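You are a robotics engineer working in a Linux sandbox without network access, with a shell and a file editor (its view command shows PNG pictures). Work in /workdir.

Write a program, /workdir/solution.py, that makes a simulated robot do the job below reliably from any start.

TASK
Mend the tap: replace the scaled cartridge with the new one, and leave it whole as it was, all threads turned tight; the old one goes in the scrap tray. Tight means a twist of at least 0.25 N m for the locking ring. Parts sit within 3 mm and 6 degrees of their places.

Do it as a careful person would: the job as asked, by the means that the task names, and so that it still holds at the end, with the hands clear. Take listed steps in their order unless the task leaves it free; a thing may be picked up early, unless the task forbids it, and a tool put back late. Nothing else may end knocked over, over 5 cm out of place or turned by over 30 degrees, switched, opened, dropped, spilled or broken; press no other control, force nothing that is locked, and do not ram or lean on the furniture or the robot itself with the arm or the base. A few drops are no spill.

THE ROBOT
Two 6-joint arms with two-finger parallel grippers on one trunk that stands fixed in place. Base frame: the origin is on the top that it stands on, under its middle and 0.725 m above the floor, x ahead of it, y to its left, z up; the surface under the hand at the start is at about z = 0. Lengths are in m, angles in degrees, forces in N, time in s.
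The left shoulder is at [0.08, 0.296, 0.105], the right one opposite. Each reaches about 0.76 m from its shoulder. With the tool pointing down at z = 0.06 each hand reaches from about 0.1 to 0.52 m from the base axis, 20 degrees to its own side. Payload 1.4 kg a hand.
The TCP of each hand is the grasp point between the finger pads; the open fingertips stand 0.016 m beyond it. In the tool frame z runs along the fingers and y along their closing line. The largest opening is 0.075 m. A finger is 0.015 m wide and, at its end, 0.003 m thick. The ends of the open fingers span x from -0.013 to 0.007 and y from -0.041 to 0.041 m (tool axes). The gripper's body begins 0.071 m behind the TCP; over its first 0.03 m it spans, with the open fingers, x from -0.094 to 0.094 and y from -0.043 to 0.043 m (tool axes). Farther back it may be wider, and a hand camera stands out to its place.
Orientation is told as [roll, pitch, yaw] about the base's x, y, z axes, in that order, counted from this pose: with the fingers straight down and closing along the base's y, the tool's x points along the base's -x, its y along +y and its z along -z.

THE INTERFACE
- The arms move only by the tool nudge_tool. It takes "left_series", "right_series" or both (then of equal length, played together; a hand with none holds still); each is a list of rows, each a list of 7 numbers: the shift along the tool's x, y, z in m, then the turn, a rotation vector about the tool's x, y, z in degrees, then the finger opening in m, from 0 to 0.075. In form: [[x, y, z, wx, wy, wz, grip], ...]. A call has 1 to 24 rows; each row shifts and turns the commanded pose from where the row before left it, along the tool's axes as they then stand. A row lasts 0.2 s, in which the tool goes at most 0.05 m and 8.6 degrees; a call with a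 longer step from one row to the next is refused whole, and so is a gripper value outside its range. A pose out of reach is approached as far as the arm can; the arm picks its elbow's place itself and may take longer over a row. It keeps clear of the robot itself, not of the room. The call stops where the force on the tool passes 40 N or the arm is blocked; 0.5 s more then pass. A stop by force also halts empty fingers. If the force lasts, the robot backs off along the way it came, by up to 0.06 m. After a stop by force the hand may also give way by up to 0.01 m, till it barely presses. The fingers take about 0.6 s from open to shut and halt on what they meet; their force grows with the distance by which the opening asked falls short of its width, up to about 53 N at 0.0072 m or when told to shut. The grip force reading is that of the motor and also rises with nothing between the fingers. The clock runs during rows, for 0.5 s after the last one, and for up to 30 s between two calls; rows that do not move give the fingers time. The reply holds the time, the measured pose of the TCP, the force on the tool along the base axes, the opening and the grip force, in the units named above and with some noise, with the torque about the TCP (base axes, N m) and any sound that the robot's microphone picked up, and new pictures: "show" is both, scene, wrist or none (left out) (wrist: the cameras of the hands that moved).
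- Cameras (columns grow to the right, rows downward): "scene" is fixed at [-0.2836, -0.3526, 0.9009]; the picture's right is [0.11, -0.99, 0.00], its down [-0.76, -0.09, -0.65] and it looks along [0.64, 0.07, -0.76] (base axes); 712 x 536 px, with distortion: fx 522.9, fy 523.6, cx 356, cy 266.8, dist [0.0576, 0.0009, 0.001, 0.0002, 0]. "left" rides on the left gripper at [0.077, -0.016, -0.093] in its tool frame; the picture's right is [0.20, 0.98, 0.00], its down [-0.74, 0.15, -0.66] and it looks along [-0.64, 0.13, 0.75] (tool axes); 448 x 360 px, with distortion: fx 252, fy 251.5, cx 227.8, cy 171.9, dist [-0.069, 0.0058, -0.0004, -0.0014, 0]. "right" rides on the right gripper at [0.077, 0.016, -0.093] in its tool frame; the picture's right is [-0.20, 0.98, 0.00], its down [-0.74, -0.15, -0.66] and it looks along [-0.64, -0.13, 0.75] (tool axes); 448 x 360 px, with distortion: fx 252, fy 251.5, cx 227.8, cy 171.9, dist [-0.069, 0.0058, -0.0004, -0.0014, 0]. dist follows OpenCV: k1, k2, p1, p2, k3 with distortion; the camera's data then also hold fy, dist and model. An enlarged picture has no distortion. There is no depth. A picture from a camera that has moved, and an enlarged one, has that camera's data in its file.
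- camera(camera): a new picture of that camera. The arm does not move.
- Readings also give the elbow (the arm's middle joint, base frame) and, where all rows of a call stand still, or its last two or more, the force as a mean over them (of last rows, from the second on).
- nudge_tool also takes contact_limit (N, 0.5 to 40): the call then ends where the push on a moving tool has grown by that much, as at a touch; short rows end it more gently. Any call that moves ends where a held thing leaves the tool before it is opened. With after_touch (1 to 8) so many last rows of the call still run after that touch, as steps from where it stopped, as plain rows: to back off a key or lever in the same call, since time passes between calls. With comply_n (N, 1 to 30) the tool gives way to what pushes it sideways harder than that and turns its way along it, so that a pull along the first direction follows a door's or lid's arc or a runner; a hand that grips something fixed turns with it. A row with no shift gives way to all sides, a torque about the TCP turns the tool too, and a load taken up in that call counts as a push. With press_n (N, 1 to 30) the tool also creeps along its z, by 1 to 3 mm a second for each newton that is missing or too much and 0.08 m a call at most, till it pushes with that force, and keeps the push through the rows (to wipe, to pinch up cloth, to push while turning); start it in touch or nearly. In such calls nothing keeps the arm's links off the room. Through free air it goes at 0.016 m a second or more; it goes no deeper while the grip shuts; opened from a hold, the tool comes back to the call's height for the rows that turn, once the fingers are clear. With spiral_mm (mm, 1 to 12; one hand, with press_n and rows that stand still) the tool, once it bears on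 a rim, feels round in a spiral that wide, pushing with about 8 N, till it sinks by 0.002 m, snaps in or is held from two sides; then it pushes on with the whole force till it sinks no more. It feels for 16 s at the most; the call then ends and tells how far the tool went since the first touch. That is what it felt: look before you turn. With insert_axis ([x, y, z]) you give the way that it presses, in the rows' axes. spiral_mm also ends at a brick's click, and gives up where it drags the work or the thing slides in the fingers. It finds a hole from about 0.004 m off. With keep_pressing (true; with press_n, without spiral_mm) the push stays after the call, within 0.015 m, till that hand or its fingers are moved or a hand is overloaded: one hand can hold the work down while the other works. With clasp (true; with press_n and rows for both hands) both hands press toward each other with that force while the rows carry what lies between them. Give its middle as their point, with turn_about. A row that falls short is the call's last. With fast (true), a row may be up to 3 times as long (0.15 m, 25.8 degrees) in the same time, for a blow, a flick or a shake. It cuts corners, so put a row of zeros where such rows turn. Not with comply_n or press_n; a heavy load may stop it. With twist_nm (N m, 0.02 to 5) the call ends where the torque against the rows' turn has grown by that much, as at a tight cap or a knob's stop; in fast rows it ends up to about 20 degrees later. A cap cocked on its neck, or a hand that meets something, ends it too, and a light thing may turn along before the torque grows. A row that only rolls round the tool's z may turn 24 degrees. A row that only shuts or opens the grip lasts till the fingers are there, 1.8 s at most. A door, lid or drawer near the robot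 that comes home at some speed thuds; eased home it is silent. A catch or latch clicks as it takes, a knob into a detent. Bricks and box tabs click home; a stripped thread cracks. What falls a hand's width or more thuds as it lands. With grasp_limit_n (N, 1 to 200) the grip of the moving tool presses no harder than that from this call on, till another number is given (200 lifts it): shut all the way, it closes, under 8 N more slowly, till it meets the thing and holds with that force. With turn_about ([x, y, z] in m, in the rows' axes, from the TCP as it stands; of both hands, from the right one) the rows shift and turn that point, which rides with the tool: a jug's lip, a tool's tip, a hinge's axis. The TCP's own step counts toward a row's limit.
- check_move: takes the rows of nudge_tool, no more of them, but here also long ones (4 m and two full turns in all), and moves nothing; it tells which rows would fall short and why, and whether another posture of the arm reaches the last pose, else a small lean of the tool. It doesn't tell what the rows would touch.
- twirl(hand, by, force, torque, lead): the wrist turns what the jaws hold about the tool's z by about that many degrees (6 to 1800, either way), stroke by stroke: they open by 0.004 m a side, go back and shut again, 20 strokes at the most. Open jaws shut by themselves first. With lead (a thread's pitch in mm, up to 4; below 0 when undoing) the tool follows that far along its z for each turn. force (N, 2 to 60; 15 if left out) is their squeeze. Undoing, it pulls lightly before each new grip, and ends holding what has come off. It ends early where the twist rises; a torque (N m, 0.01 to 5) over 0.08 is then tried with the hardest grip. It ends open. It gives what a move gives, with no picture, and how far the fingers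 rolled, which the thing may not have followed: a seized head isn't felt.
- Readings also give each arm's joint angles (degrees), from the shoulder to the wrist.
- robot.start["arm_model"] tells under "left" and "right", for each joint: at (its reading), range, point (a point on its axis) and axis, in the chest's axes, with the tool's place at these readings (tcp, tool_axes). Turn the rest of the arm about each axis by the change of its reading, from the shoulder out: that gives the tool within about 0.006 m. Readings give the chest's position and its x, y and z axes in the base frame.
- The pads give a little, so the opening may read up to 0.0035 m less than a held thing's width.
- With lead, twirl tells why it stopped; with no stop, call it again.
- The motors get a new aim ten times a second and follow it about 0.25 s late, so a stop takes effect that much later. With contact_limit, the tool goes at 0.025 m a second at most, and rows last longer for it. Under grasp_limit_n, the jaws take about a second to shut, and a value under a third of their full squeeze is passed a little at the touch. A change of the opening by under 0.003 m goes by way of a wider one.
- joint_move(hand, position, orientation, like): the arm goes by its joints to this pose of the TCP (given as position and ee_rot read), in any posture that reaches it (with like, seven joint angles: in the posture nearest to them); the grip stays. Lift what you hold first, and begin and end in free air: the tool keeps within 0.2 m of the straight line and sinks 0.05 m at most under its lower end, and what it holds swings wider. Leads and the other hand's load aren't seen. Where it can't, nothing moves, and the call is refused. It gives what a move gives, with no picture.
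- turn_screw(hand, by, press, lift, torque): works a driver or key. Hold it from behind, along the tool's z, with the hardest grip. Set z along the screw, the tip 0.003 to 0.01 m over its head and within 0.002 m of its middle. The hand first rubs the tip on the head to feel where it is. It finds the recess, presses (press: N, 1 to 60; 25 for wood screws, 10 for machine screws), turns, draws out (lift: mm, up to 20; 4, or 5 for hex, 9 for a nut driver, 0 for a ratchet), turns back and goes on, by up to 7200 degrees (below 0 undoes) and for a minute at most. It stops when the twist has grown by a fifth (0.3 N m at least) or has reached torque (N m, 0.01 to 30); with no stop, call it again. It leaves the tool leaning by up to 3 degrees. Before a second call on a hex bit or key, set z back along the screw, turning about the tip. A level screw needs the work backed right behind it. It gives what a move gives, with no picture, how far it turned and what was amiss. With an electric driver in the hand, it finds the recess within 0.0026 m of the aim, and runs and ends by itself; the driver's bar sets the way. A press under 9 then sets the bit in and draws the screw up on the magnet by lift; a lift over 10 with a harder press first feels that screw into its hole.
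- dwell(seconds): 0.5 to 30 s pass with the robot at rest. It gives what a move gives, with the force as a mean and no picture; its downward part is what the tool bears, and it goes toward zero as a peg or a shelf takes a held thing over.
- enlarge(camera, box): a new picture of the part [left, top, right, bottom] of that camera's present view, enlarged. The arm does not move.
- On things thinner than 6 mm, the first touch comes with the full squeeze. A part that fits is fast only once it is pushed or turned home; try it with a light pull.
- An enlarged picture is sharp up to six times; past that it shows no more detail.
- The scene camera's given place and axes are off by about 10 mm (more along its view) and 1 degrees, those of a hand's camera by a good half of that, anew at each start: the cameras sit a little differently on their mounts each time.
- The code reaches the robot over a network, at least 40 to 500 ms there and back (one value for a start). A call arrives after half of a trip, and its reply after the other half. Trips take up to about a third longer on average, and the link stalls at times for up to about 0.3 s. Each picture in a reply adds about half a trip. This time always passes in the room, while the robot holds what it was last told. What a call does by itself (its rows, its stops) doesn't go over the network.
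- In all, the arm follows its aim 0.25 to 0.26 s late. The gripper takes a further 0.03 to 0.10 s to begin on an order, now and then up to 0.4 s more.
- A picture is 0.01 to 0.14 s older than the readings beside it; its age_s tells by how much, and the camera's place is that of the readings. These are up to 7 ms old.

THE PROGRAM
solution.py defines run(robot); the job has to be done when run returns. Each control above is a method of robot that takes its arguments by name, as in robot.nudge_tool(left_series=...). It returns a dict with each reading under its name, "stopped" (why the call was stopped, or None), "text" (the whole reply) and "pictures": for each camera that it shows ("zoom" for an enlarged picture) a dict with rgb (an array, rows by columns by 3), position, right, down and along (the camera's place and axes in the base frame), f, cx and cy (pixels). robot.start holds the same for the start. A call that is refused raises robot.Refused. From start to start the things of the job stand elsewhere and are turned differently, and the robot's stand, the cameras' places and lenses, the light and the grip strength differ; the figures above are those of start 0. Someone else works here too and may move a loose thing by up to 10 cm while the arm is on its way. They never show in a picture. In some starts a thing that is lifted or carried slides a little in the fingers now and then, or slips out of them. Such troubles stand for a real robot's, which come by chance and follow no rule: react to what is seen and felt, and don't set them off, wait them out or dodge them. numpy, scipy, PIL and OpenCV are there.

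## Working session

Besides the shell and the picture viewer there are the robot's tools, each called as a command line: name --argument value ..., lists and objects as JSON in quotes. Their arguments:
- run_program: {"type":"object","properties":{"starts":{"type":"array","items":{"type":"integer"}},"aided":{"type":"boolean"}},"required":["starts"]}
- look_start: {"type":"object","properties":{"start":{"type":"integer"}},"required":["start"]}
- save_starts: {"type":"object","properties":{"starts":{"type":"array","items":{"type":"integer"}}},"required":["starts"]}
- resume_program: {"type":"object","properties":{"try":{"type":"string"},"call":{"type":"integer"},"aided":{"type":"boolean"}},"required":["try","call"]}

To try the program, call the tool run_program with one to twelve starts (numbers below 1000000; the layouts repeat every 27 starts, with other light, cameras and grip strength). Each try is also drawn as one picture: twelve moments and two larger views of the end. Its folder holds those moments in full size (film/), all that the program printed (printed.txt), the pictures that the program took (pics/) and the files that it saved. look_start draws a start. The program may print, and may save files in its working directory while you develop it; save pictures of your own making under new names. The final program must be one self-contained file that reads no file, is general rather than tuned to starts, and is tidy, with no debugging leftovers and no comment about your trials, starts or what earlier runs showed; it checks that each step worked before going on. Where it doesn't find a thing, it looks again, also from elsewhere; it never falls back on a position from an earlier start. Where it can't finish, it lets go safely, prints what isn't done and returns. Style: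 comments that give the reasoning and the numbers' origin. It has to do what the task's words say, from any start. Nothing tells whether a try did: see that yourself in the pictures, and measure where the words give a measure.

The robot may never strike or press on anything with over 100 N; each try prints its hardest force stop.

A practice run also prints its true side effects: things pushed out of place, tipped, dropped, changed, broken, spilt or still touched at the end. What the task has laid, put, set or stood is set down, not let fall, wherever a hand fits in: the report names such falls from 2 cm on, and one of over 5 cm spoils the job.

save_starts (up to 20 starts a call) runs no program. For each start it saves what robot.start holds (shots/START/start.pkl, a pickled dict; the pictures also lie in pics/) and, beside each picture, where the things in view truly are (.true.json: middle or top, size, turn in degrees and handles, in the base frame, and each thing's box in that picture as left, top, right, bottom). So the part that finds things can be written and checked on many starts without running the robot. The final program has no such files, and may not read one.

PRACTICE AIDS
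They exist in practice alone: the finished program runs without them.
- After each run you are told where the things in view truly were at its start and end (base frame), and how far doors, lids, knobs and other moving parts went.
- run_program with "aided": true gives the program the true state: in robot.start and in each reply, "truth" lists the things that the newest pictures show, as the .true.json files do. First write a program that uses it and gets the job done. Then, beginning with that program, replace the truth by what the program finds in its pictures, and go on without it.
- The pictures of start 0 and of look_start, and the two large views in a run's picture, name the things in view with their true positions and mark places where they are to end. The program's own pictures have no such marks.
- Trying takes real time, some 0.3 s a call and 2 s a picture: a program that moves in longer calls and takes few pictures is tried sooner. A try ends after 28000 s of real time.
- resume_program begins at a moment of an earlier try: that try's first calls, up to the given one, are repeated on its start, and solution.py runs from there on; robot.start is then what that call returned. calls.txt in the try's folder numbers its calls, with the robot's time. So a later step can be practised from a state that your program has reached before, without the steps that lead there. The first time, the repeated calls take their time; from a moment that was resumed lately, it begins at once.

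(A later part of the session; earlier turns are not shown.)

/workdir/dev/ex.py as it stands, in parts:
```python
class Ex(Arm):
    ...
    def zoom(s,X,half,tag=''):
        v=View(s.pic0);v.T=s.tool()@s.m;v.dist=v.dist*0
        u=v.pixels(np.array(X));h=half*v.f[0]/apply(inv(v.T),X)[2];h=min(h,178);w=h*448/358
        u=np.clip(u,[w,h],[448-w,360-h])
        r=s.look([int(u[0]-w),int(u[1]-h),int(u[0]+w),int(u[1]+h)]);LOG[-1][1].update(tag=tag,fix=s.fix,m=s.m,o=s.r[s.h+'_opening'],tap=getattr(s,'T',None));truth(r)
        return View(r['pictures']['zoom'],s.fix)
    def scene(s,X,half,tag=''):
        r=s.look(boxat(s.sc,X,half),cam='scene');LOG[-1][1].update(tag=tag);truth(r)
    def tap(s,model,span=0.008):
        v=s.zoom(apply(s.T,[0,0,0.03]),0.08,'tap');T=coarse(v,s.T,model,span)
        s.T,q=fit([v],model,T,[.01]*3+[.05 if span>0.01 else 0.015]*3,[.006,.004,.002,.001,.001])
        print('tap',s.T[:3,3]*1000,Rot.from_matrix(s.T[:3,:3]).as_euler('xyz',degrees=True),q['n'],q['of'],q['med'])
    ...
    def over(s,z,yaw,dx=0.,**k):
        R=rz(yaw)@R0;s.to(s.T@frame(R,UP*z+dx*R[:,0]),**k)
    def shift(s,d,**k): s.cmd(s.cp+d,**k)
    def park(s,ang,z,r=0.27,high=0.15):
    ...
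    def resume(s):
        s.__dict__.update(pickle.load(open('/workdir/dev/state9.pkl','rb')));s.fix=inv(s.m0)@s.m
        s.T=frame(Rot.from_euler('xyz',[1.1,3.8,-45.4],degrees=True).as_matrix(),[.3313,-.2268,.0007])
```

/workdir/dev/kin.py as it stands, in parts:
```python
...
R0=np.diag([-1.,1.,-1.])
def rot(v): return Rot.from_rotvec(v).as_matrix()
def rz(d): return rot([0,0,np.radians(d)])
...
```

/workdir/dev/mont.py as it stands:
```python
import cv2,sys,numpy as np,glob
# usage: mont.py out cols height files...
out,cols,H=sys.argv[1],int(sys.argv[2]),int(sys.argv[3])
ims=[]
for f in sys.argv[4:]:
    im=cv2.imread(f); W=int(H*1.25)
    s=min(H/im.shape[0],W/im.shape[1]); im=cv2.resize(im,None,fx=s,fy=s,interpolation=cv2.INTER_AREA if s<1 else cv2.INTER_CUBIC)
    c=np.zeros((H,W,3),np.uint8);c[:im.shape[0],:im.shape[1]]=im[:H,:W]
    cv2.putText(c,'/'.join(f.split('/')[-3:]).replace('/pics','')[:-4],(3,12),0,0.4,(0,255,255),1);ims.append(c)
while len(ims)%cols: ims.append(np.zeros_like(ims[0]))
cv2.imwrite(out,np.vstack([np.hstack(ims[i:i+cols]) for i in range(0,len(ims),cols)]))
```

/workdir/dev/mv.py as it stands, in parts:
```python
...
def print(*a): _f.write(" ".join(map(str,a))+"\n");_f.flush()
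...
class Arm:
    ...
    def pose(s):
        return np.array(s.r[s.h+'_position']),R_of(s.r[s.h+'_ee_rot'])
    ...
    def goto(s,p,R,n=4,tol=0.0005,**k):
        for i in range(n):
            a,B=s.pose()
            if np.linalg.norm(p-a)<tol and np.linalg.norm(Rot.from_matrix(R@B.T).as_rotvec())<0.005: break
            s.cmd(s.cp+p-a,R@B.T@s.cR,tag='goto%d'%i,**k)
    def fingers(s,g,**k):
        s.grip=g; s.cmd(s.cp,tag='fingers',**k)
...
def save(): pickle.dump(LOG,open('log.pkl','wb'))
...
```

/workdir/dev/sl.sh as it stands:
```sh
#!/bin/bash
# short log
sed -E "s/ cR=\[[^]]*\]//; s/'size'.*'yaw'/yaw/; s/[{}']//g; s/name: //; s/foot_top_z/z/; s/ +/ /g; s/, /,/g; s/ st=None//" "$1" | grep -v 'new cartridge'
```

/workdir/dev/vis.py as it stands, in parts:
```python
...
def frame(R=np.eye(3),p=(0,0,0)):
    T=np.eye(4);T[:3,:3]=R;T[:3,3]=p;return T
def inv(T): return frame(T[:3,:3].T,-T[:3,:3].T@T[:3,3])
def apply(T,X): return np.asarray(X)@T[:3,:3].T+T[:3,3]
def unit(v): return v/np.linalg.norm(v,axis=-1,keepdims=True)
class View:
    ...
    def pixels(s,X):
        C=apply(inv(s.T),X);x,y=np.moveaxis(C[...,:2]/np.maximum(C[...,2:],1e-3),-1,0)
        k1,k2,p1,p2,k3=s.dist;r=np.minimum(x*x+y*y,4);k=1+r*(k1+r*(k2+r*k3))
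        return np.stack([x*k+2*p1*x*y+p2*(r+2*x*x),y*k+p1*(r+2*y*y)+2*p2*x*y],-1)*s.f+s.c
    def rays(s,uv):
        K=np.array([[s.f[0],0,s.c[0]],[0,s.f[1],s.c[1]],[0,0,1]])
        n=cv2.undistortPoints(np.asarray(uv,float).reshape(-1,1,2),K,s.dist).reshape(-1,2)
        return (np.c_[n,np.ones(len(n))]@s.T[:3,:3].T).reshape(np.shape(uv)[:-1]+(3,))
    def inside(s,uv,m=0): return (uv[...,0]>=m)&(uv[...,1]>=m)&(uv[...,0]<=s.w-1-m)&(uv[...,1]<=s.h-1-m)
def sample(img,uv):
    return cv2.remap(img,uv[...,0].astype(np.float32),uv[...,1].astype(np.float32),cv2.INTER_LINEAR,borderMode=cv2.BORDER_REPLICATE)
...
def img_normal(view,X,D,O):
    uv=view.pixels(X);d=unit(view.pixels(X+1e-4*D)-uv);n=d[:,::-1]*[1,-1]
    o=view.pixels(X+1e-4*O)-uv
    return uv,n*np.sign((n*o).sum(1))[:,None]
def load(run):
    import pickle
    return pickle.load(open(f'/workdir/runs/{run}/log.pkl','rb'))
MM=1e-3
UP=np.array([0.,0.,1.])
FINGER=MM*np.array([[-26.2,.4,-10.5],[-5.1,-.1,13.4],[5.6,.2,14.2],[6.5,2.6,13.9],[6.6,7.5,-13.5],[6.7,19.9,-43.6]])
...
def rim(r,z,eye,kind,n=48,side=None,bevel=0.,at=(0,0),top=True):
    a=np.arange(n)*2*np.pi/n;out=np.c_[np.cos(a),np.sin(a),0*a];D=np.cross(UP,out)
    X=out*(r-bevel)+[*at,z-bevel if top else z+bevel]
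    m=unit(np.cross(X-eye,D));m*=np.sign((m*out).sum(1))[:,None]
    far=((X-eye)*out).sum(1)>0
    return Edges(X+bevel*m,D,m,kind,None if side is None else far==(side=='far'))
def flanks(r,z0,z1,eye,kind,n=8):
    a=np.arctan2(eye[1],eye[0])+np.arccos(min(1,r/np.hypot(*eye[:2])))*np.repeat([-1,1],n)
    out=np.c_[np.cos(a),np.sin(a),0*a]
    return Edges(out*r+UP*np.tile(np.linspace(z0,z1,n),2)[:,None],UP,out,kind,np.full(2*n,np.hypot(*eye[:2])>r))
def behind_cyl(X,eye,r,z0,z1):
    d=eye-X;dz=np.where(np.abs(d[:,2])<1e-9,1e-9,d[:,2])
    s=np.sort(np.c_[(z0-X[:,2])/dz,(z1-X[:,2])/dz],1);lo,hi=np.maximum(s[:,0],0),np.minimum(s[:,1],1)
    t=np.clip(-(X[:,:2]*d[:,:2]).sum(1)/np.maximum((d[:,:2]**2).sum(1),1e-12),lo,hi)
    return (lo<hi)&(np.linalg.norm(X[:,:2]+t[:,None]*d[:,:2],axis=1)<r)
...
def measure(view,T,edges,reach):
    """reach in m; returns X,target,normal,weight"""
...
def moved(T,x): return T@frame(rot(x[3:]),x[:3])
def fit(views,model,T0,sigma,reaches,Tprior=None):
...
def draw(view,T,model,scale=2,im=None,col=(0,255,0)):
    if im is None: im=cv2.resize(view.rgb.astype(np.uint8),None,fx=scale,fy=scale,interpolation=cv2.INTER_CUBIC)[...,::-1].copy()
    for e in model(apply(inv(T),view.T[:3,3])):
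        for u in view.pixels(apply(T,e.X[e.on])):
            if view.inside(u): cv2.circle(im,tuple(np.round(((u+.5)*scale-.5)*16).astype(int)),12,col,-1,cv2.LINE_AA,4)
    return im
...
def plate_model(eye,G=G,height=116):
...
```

View /workdir/pics/a.png

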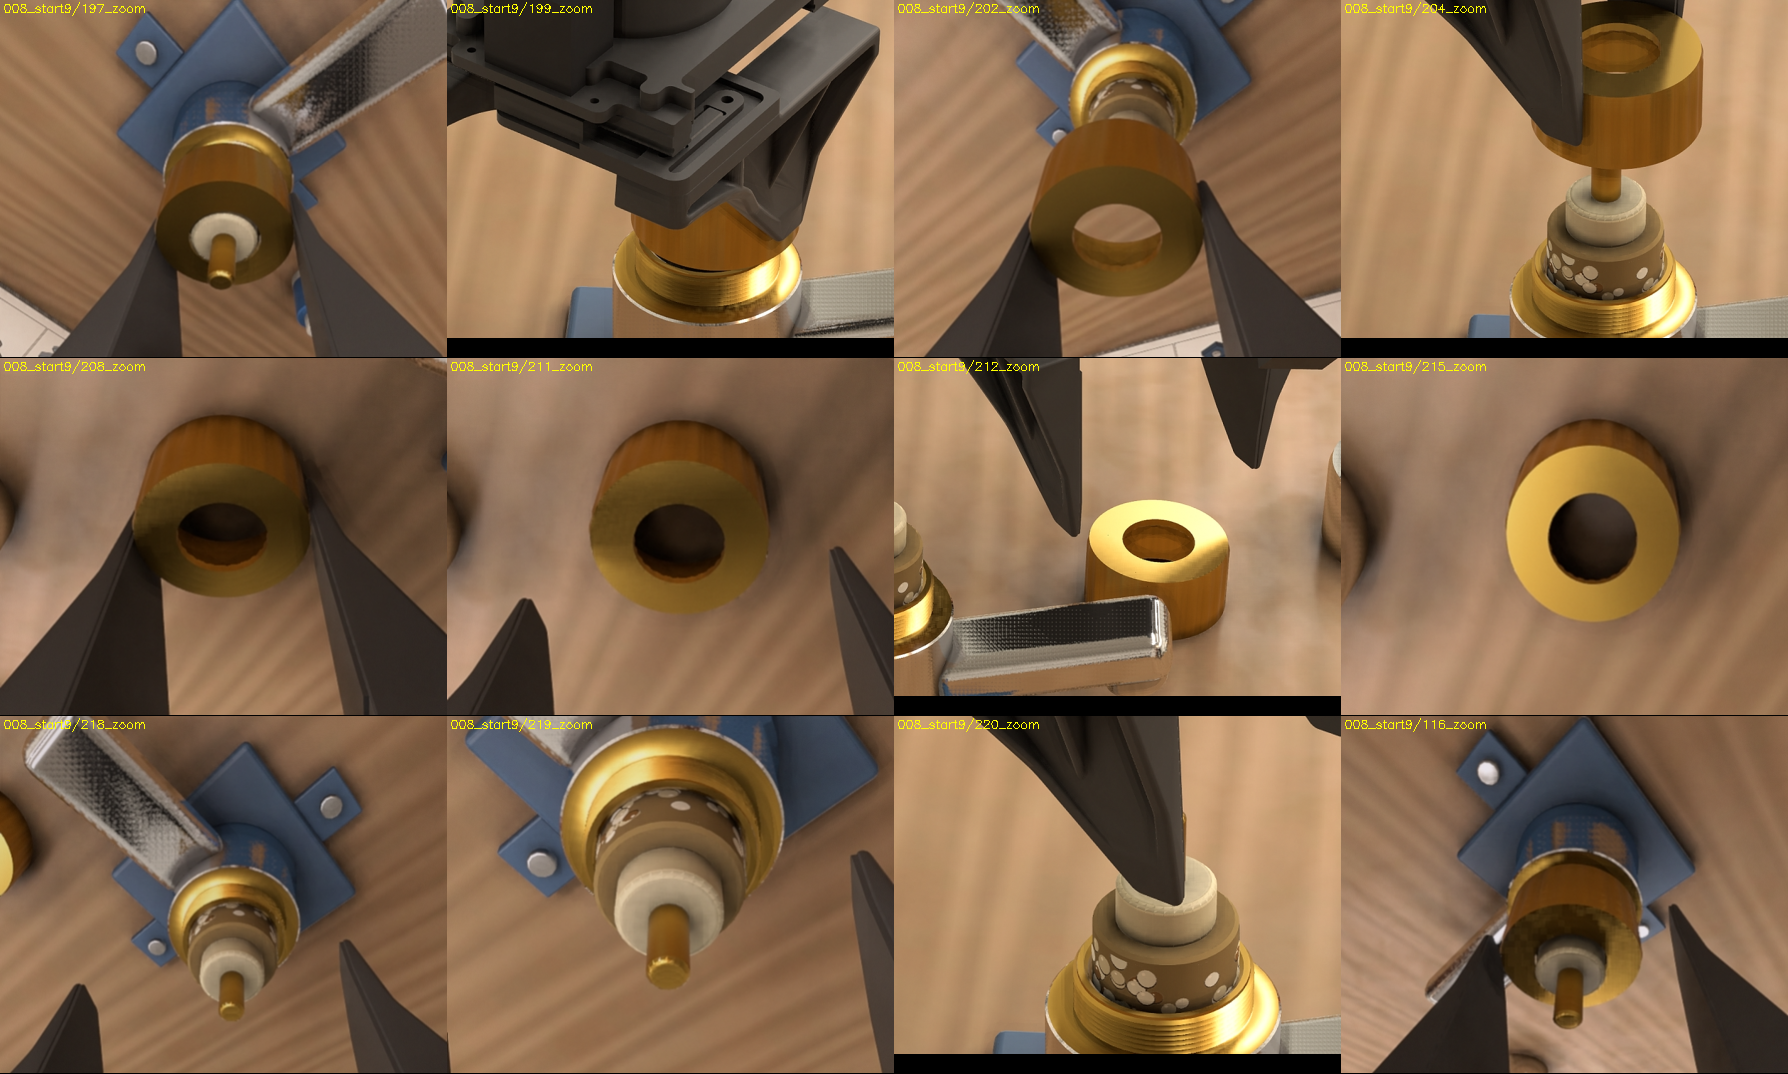

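```bash
cd /workdir; cat > dev/e6.py <<'E'
def run(robot):
  try:
    P=np.array([0.336,-0.23,0])
    a=Ex(robot,'right');a.resume();a.grip=0.075
    a.T=frame(Rot.from_euler('xyz',[1.,3.3,-45.1],degrees=True).as_matrix(),[.332,-.221,.0014])
    plate=lambda eye: plate_model(eye,G,88)
    a.over(0.115,60,n=2);a.tap(plate)
    a.over(0.081,60);a.fingers(0,grasp_limit_n=30);a.zoom(apply(a.T,[0,0,0.08]),0.05,'cart')
    for i in range(4): a.shift(a.T[:3,2]*0.005,step=0.002,tag='pull')
    a.shift(a.T[:3,2]*0.035,step=0.004,tag='lift')
    a.zoom(a.pose()[0]-UP*0.03,0.06,'held');a.scene(P+UP*0.09,0.05,'cart off')
    a.park(-40,0.04,r=0.39,high=0.11)
    a.over(0.13,60,0.0,n=2);a.tap(plate,0.02);a.zoom(apply(a.T,[0,0,0.055]),0.035,'bore');a.scene(P+UP*0.06,0.04,'bore')
    a.over(0.13,60,-0.05,n=2);a.zoom(apply(a.T,[0,0,0.055]),0.035,'bore')
    C=np.array([0.267,-0.116,0])
    for y in (42,-30,110):
        R=rz(y)@R0;a.goto(C+UP*0.11+R[:,0]*0.02,R,n=1);a.zoom(C+UP*0.03,0.05,'new')
  finally: save()
E
cat dev/kin.py dev/mv.py dev/vis.py dev/ex.py dev/e6.py > solution.py; grep nudge runs/008_start9/calls.txt | tail -1
```

```text
183 230.6 s nudge_tool
```

resume_program --try "008_start9" --call 183 --aided true

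```text
start 9: the program ran to its end; ended at 274 s after 40 calls; force stops 0; side effects: none; picture: runs/009_start9/film.png
truly, at the start (base frame, m): new cartridge middle [0.267, -0.116, 0.033], turned -36.0 degrees; cover dome middle [0.336, -0.23, 0.07], turned -45.0 degrees; tap handle middle [0.316, -0.25, 0.103], turned -45.0 degrees; scrap tray top [0.456, -0.585, 0.004], turned -92.0 degrees; scrap tray middle [0.456, -0.585, 0.011], turned -92.0 degrees; leaflet middle [0.626, -0.086, 0.133], turned -59.0 degrees
truly, at the end (base frame, m): new cartridge middle [0.267, -0.116, 0.033], turned -36.0 degrees; locking ring middle [0.323, -0.357, 0.013], turned -159.0 degrees; cover dome middle [0.288, -0.451, 0.018], turned -91.0 degrees; scaled cartridge middle [0.356, -0.546, 0.033], turned -99.0 degrees; scrap tray top [0.456, -0.585, 0.004], turned -92.0 degrees; leaflet middle [0.626, -0.086, 0.133], turned -59.0 degrees
```

```bash
cd /workdir; R=$(ls -d runs/*|tail -1); dev/sl.sh $R/log.txt | grep -v '^goto\|tap handle\|cover dome\|^back\|stopped in\|locking' | awk '!/TRUE/ || !s[$0]++' | cut -c1-170;  python3 dev/mont.py pics/a.png 4 358 $(ls $R/pics/*zoom.png | sed -n '2,6p;8p;10,15p')
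```

```text
 TRUE scaled cartridge,centre: [0.336,-0.23,0.075],yaw: -45.0,tilt: 0,z: [0.042,0.108]
tap [ 332.6 -223.2 1.8] [ 0.9 3.3 -45.3] 78 78 0.09352098081978226
fingers t=238.1 p=[ 335.7 -227.5 82.7] e=[3.2,0.9,14.7] cmd-p=[ 0.3 -2. 1.7] F=[2.7,0.2,0.9] T=[-0.03,0.04,0.01] o=0.0335 g=28.4
 TRUE scaled cartridge,centre: [0.335,-0.229,0.075],yaw: -44.0,tilt: 0,z: [0.042,0.108]
pull t=239.5 p=[ 335.5 -227.9 85. ] e=[3.2,1.1,14.7] cmd-p=[ 0.6 -1.9 4.4] F=[-1.3,-0.3,-0.5] T=[-0.04,-0.01,0.01] o=0.0335 g=28.5
pull t=240.8 p=[ 336.1 -228.7 90.1] e=[3.2,1.2,14.6] cmd-p=[ 0.2 -1.3 4.3] F=[-1.0,-0.5,-0.8] T=[0.02,0.0,0.02] o=0.0335 g=28.3
pull t=242.0 p=[ 335.8 -228.8 94.6] e=[3.2,1.3,14.6] cmd-p=[ 0.6 -1.5 4.8] F=[-1.2,0.4,-1.8] T=[0.0,-0.02,0.01] o=0.0335 g=28.5
pull t=243.3 p=[ 337.1 -228.4 99.9] e=[3.2,1.2,14.7] cmd-p=[-0.6 -2.1 4.5] F=[-0.6,-0.7,-0.6] T=[0.02,-0.04,-0.06] o=0.0335 g=28.7
lift t=245.7 p=[ 336.8 -230.2 135.2] e=[3.2,1.0,14.6] cmd-p=[ 0.8 -2.2 4.1] F=[-0.7,0.0,-1.2] T=[0.04,-0.02,0.0] o=0.0335 g=28.7
 TRUE scaled cartridge,centre: [0.336,-0.231,0.127],yaw: -44.0,tilt: 0,z: [0.094,0.16]
 TRUE scaled cartridge,centre: [0.356,-0.549,0.049],yaw: -99.0,tilt: 1,z: [0.015,0.082]
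fingers t=254.0 p=[ 357.7 -551.1 58.3] e=[3.2,1.6,-39.8] cmd-p=[-0.4 -0.1 -0.2] F=[0.7,-0.7,0.2] T=[-0.03,-0.03,0.0] o=0.075 g=0.1
clear t=255.0 p=[ 357.5 -551. 100. ] e=[3.2,1.4,-39.9] cmd-p=[-0.2 -0.2 -1.9] F=[-3.3,3.7,-2.6] T=[-0.04,-0.05,0.01] o=0.075 g=0.1
 TRUE scaled cartridge,centre: [0.356,-0.546,0.033],yaw: -99.0,tilt: 0,z: [0.0,0.066]
tap [ 331.7 -221.5 2.1] [ 0.8 3.3 -45.1] 80 80 0.11153921155288773
```

View /workdir/pics/a.png

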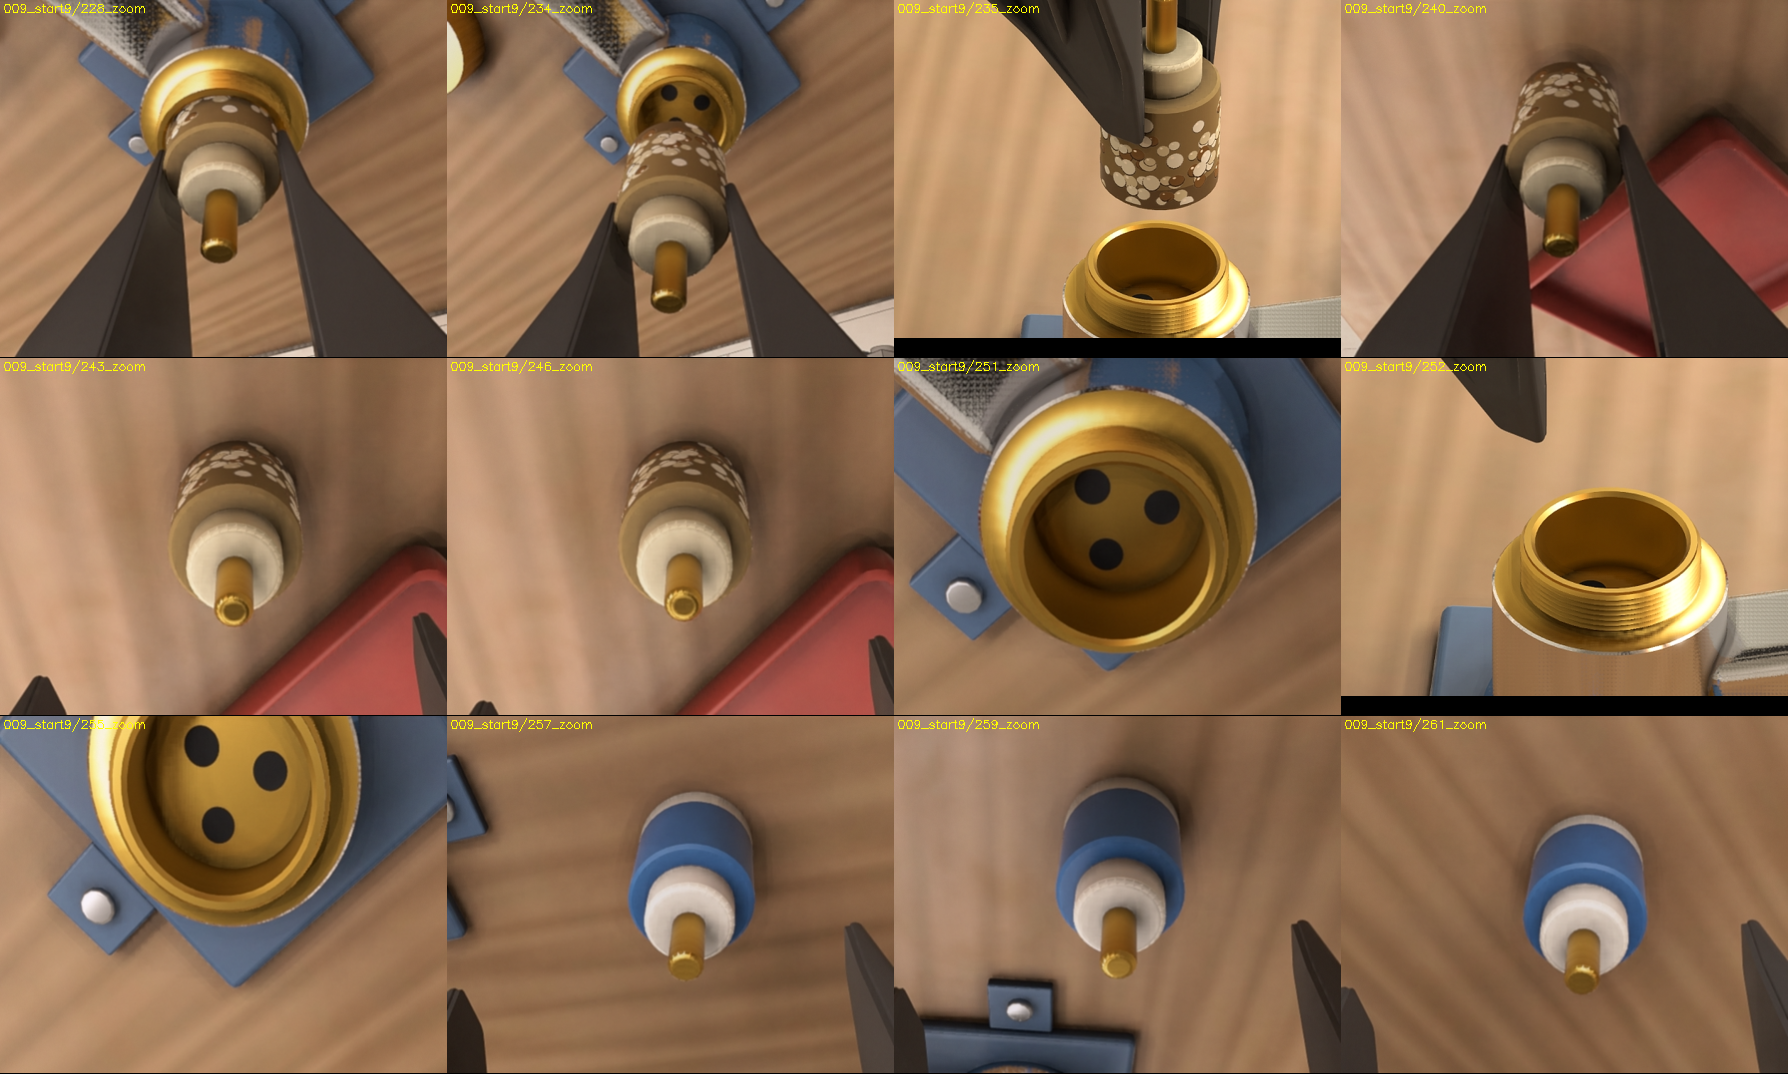

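```bash
cd /workdir
cat >> dev/vis.py <<'E'
H=dict(cr=17.5,cb=6.,cz=36.,cc=1.,nr=12.,nz=46.,nb=1.5,sr=4.5,sz=66.,sb=1.,rr=25.,rz=25.3,rh=13.,rl=21.5,mr=28.5,mz=36.,mb=1.5,mh=13.,mi=35.,
 br=27.5,bz=52.,tr=21.,tz=62.,ti=18.3,fz=42.,px=6.,py=4.,pq=7.,pr=3.5,hr=21.2,hz=25.,hb=1.9,hq=22.,dx=5.,dy=62.6,dz=25.9,dr=3.,lw=11.,ly=78.,lz=25.,lb=2.)
def hide(edges,eye,cyls):
    for e in edges:
        for r,z0,z1 in cyls: e.on&=~behind_cyl(e.X,eye,r,z0,z1)
    return edges
def cart_model(eye,H=H,new=True):
    g={k:v*MM for k,v in H.items()};b,nb=('blue','notblue') if new else('any','any')
    neck=[rim(g['nr'],g['nz'],eye,'bright',32,'far',g['nb']),flanks(g['nr'],g['cz']+.002,g['nz']-.002,eye,'bright',3),rim(g['nr'],g['cz'],eye,nb,32,'near')]
    stem=[flanks(g['sr'],g['nz']+.002,g['sz']-.002,eye,'any',6),rim(g['sr'],g['sz'],eye,'any',16,'far',g['sb'])]
    body=[rim(g['cr'],g['cb'] if new else 0,eye,b,48,'near'),flanks(g['cr'],g['cb']+.002,g['cz']-.002,eye,b,10),rim(g['cr'],g['cz'],eye,b,48,'far',g['cc'])]
    return hide(hide(body,eye,[(.013,.036,.047)])+neck,eye,[(.0055,.046,.067)])+stem
def ring_model(eye,H=H):
    g={k:v*MM for k,v in H.items()}
    return [rim(g['rr'],g['rz'],eye,'any',64),rim(g['rh'],g['rz'],eye,'any',40),rim(g['rr'],0,eye,'any',64,'near'),flanks(g['rr'],.002,.023,eye,'any',6)]
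def dome_model(eye,H=H):
    g={k:v*MM for k,v in H.items()}
    return [rim(g['mr'],g['mi'],eye,'any',64,'far',g['mb']),rim(g['mh'],g['mz'],eye,'any',40),rim(g['mr'],0,eye,'any',64,'near'),flanks(g['mr'],.002,.031,eye,'any',6)]
def bore_model(eye,H=H):
    g={k:v*MM for k,v in H.items()}
    out=hide([rim(g['br'],g['bz'],eye,'any',64)],eye,[(.022,.052,.063)])+[rim(g['ti'],g['tz'],eye,'any',48,'near')]
    return out
def lever_model(eye,H=H):
    g={k:v*MM for k,v in H.items()}
    out=[rim(g['dr'],g['dz'],eye,k,16,at=(s*g['dx'],-g['dy'])) for s,k in((1,'blue'),(-1,'red'))]
    e=rim(g['hr'],g['hz'],eye,'any',48,'far',g['hb']);e.on&=~((e.X[:,1]<0)&(np.abs(e.X[:,0])<.014));out.append(e)
    return out
def finger_mask(view,tool,opening):
    m=np.zeros((view.h,view.w),np.uint8)
    for s in(-1,1):
        V=np.vstack([FINGER,[[.007,.035,-.07],[-.04,0,-.045]]])
        uv=view.pixels(apply(tool,(V+[0,opening/2,0])*[1,s,1]))
        cv2.fillPoly(m,[uv.round().astype(np.int32)],1)
    k=int(0.0012*view.f[0]/0.13)*2+3
    return cv2.dilate(m,np.ones((k,k),np.uint8)).astype(np.float32)
E
cat > dev/t8.py <<'E'
import pickle,sys
exec(open('/workdir/dev/kin.py').read());exec(open('/workdir/dev/vis.py').read())
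from scipy.optimize import least_squares
from scipy.sparse import lil_matrix
np.set_printoptions(precision=1,suppress=True,linewidth=200)
which=sys.argv[1]
S=pickle.load(open('/workdir/dev/state9.pkl','rb'));fix=inv(S['m0'])@S['m']
def at(m,z):
    def f(eye,H=H):
        es=m(eye-UP*z,H)
        for e in es: e.X=e.X+UP*z
        return es
    return f
name={'cart':'new cartridge','ring':'locking ring','dome':'cover dome','bore':None}[which]
model={'cart':cart_model,'ring':ring_model,'dome':dome_model,'bore':lambda eye,H=H:plate_model(eye,G,88)+bore_model(eye,H)}[which]
tags={'cart':('new',),'ring':('held','down','parked','parked_high'),'dome':('held','down','parked','parked_high'),'bore':('bore','tap')}[which]
runs={'cart':['009_start9'],'ring':['008_start9'],'dome':['007_start9'],'bore':['009_start9']}[which]
keys={'cart':'cb cz cc nr nz nb sr sz sb','ring':'rz rh','dome':'mz mb mh mi','bore':'br bz tz ti'}[which].split()
obs=[]
def add(v,T0,span):
    T=coarse2(v,T0,model,span);T,q=fit([v],model,T,[.01]*3+[.03,.03,.01],[.004,.003,.002,.001]);obs.append([v,T,T0])
def coarse2(view,T,model,span):
    best=None
    for s in (0.97,1,1.03):
        eye=view.T[:3,3];T1=T.copy();T1[:3,3]=eye+(T[:3,3]-eye)*s
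        px=int(span*view.f[0]/np.linalg.norm(T[:3,3]-eye));st=max(1,px//20);k=max(2,1.5*st)
        sh=np.stack(np.meshgrid(*[np.arange(-px,px+1,st)]*2),-1).reshape(-1,2);sm=cv2.GaussianBlur(view.rgb,(0,0),k/2);score=0
        for e in model(apply(inv(T1),eye)):
            if not e.on.any(): continue
            uv,n=img_normal(view,apply(T1,e.X[e.on]),e.D[e.on]@T[:3,:3].T,e.O[e.on]@T[:3,:3].T)
            P=uv[None]+sh[:,None];score=score+(np.minimum(np.linalg.norm(sample(sm,P+k*n)-sample(sm,P-k*n),axis=2),40)*view.inside(P)).sum(1)
        if best is None or score.max()>best[0]:
            c=view.pixels(T[:3,3]);a,b=unit(view.rays(np.array([c,c+sh[np.argmax(score)]])));Q=rot(np.cross(a,b));best=(score.max(),frame(Q,eye-Q@eye)@T1)
    return best[1]
for run in runs:
    for j,(n,k,r) in enumerate(load(run)):
        if n!='look' or k.get('tag') not in tags or (which=='bore' and j<20): continue
        v=View(r['pictures']['zoom'],fix if k['cam']!='scene' else np.eye(4))
        if name:
            t=[t for t in r['truth'] if t['name']==name]
            if not t: continue
            T0=frame(np.eye(3),t[0]['centre'][:2]+[t[0]['foot_top_z'][0]])
        else: T0=frame(rz(-45),[.336,-.23,0])
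        if k['cam']!='scene':
            v.hidden=finger_mask(v,v.T@inv(k['m']),k['o'])
            u=unit((T0[:3,3]-[.06,-.3,0])*[1,1,0]);w=np.cross(UP,u);T0=frame(rot(np.radians(3)*u+np.radians(1)*w),T0[:3,3]+0.004*w)@frame(T0[:3,:3])
        else: T0[:3,3]+=[-.01,0,0]
        add(v,T0,0.015)
if which=='cart':
    import json
    for run,idx,i in (('005_start9',1,9),('005_start25',1,25),('005_start12',1,12)):
        r=load(run)[idx][2];t=[t for t in r['truth'] if t['name']==name][0]
        add(View(r['pictures']['zoom']),frame(np.eye(3),t['centre'][:2]+[0]),0.03)
for reach in (.002,.0015,.001,.0007):
    M=[measure(v,T,model(apply(inv(T),v.T[:3,3])),reach) for v,T,_ in obs]
    x0=np.array([H[k] for k in keys]);nk=len(keys)
    def res(x):
        g=dict(H);g.update(zip(keys,x));r=[]
        for j,((v,T,T0),m) in enumerate(zip(obs,M)):
            d=x[nk+6*j:][:6]/1000;T=moved(T,d);X=np.vstack([e.X for e in model(apply(inv(T),v.T[:3,3]),g)])
            e=((v.pixels(apply(T,X))-m[1])*m[2]).sum(1);sc=m[4]/4
            r.append(np.r_[np.sign(e)*np.sqrt(np.log1p((e/sc)**2)*m[3])*sc/0.5,d[5]*100,np.cross(T[:3,2],T0[:3,2])/0.02])
        return np.r_[np.concatenate(r),(x[:nk]-x0)/3]
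    n=len(M[0][0])+4;sp=lil_matrix((n*len(obs)+nk,nk+6*len(obs)),dtype=int);sp[:,:nk]=1
    for j in range(len(obs)): sp[j*n:j*n+n,nk+6*j:nk+6*j+6]=1
    r=least_squares(res,np.r_[x0,np.zeros(6*len(obs))],jac_sparsity=sp,max_nfev=12,x_scale='jac')
    H.update(zip(keys,r.x))
    for j,o in enumerate(obs): o[1]=moved(o[1],r.x[nk+6*j:][:6]/1000)
print(which,{k:round(float(H[k]),2) for k in keys})
ims=[]
for v,T,T0 in obs:
    T,q=fit([v],model,T,[.05]*3+[.2,.2,.01],[.001,.001])
    print((T[:3,3]-T0[:3,3])*1000,np.degrees(np.cross(T0[:3,2],T[:3,2])),q['n'],q['of'],round(q['med'],2),q['sd'][:3]*1000,np.degrees(q['sd'][3:5]))
    ims.append(cv2.resize(draw(v,T,model),(448,358),interpolation=cv2.INTER_AREA))
cv2.imwrite(f'/workdir/pics/g_{which}.png',np.hstack((ims+ims)[:4] if which!='cart' else ims[1:5]))
E
(python3 dev/t8.py cart; python3 dev/t8.py ring) > /tmp/o1 2>&1 & (python3 dev/t8.py dome; python3 dev/t8.py bore) > /tmp/o2 2>&1; wait; cat /tmp/o1 /tmp/o2; python3 -c "
import cv2,numpy as np
cv2.imwrite('pics/a.png',np.vstack([cv2.imread(f'pics/g_{w}.png') for w in ('cart','ring','dome','bore')]))"
```

```text
cart {'cb': 7.35, 'cz': 35.44, 'cc': 1.13, 'nr': 12.03, 'nz': 45.99, 'nb': 1.06, 'sr': 4.42, 'sz': 65.82, 'sb': 2.55}
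[-5.4  2.5  2.4] [ 0.7  0.1 -0. ] 103 105 0.07 [0.3 0.2 0.7] [0.3 0.4]
[-2.3  2.1  3.2] [ 1.3 -0.4 -0.1] 103 106 0.09 [0.2 0.2 0.7] [0.3 0.4]
[-7.2  0.2  1.4] [-0.   0.1  0. ] 103 106 0.08 [0.1 0.3 0.7] [0.4 0.2]
[-3.6 -7.6 -7.1] [ 0.8  0.6 -0. ] 103 108 0.09 [1.6 1.4 2.2] [0.4 0.5]
[14.2 -7.9 -6. ] [ 0.4  0.6 -0. ] 102 106 0.12 [2.1 0.4 2.1] [0.2 0.6]
[-21.9  -0.8  -5.6] [-0.3  1.   0. ] 103 111 0.12 [0.8 1.  3.3] [0.4 0.3]
ring {'rz': 26.03, 'rh': 12.98}
[ 0.1 -2.5  0.4] [-1.2 -0.1  0. ] 106 113 0.27 [0.3 0.2 0.3] [0.5 0.3]
[ 0.4 -2.7  0.3] [-1.5  0.2  0. ] 102 115 0.19 [0.2 0.2 0.3] [0.5 0.3]
[ 0.3 -0.7 -0.6] [-0.1  0.7  0. ] 114 139 0.26 [0.2 0.2 0.3] [0.5 0.3]
[ 10.  -18.4 -19. ] [ 0.5  0.2 -0. ] 112 145 0.16 [2.1 2.5 2.3] [0.3 0.4]
[ 0.2  4.3 -2.3] [-0.2  1.1  0.1] 128 142 0.21 [0.2 0.2 0.5] [0.5 0.3]
dome {'mz': 35.41, 'mb': 4.15, 'mh': 12.96, 'mi': 33.15}
[-0.7 -3.2  3.2] [ 0.5 -1.1 -0.1] 83 88 0.17 [0.2 0.2 0.3] [0.4 0.3]
[ 0.1 -2.1  3.3] [ 0.3 -0.3 -0. ] 71 89 0.19 [0.2 0.3 0.3] [0.5 0.4]
[ 1.9 -2.1  1.6] [-1.1 -0.9 -0.1] 82 115 0.55 [0.2 0.2 0.4] [0.5 0.4]
[-3.9 -2.2 -3.8] [ 0.8  0.3 -0. ] 98 111 0.18 [1.3 1.9 1.5] [0.4 0.4]
[3.5 2.7 2.5] [-1.1 -1.2 -0.1] 86 113 0.22 [0.2 0.2 0.5] [0.4 0.4]
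bore {'br': 29.01, 'bz': 49.17, 'tz': 60.93, 'ti': 19.27}
[-3.4  4.6  2.1] [0.2 0.5 0. ] 133 151 0.14 [0.1 0.1 0.3] [0.2 0.1]
[-1.8  4.8 -0.1] [-0.3  0.1  0. ] 65 92 0.36 [0.3 0.3 0.7] [0.2 0.2]
[ 21.6 -24.6 -24.5] [1.3 0.6 0. ] 61 84 0.48 [3.9 0.3 2.9] [0.2 0.3]
[-2.9  3.8  0.4] [-0.1 -0.4 -0. ] 54 55 0.09 [0.3 0.3 0.6] [0.3 0.3]
```

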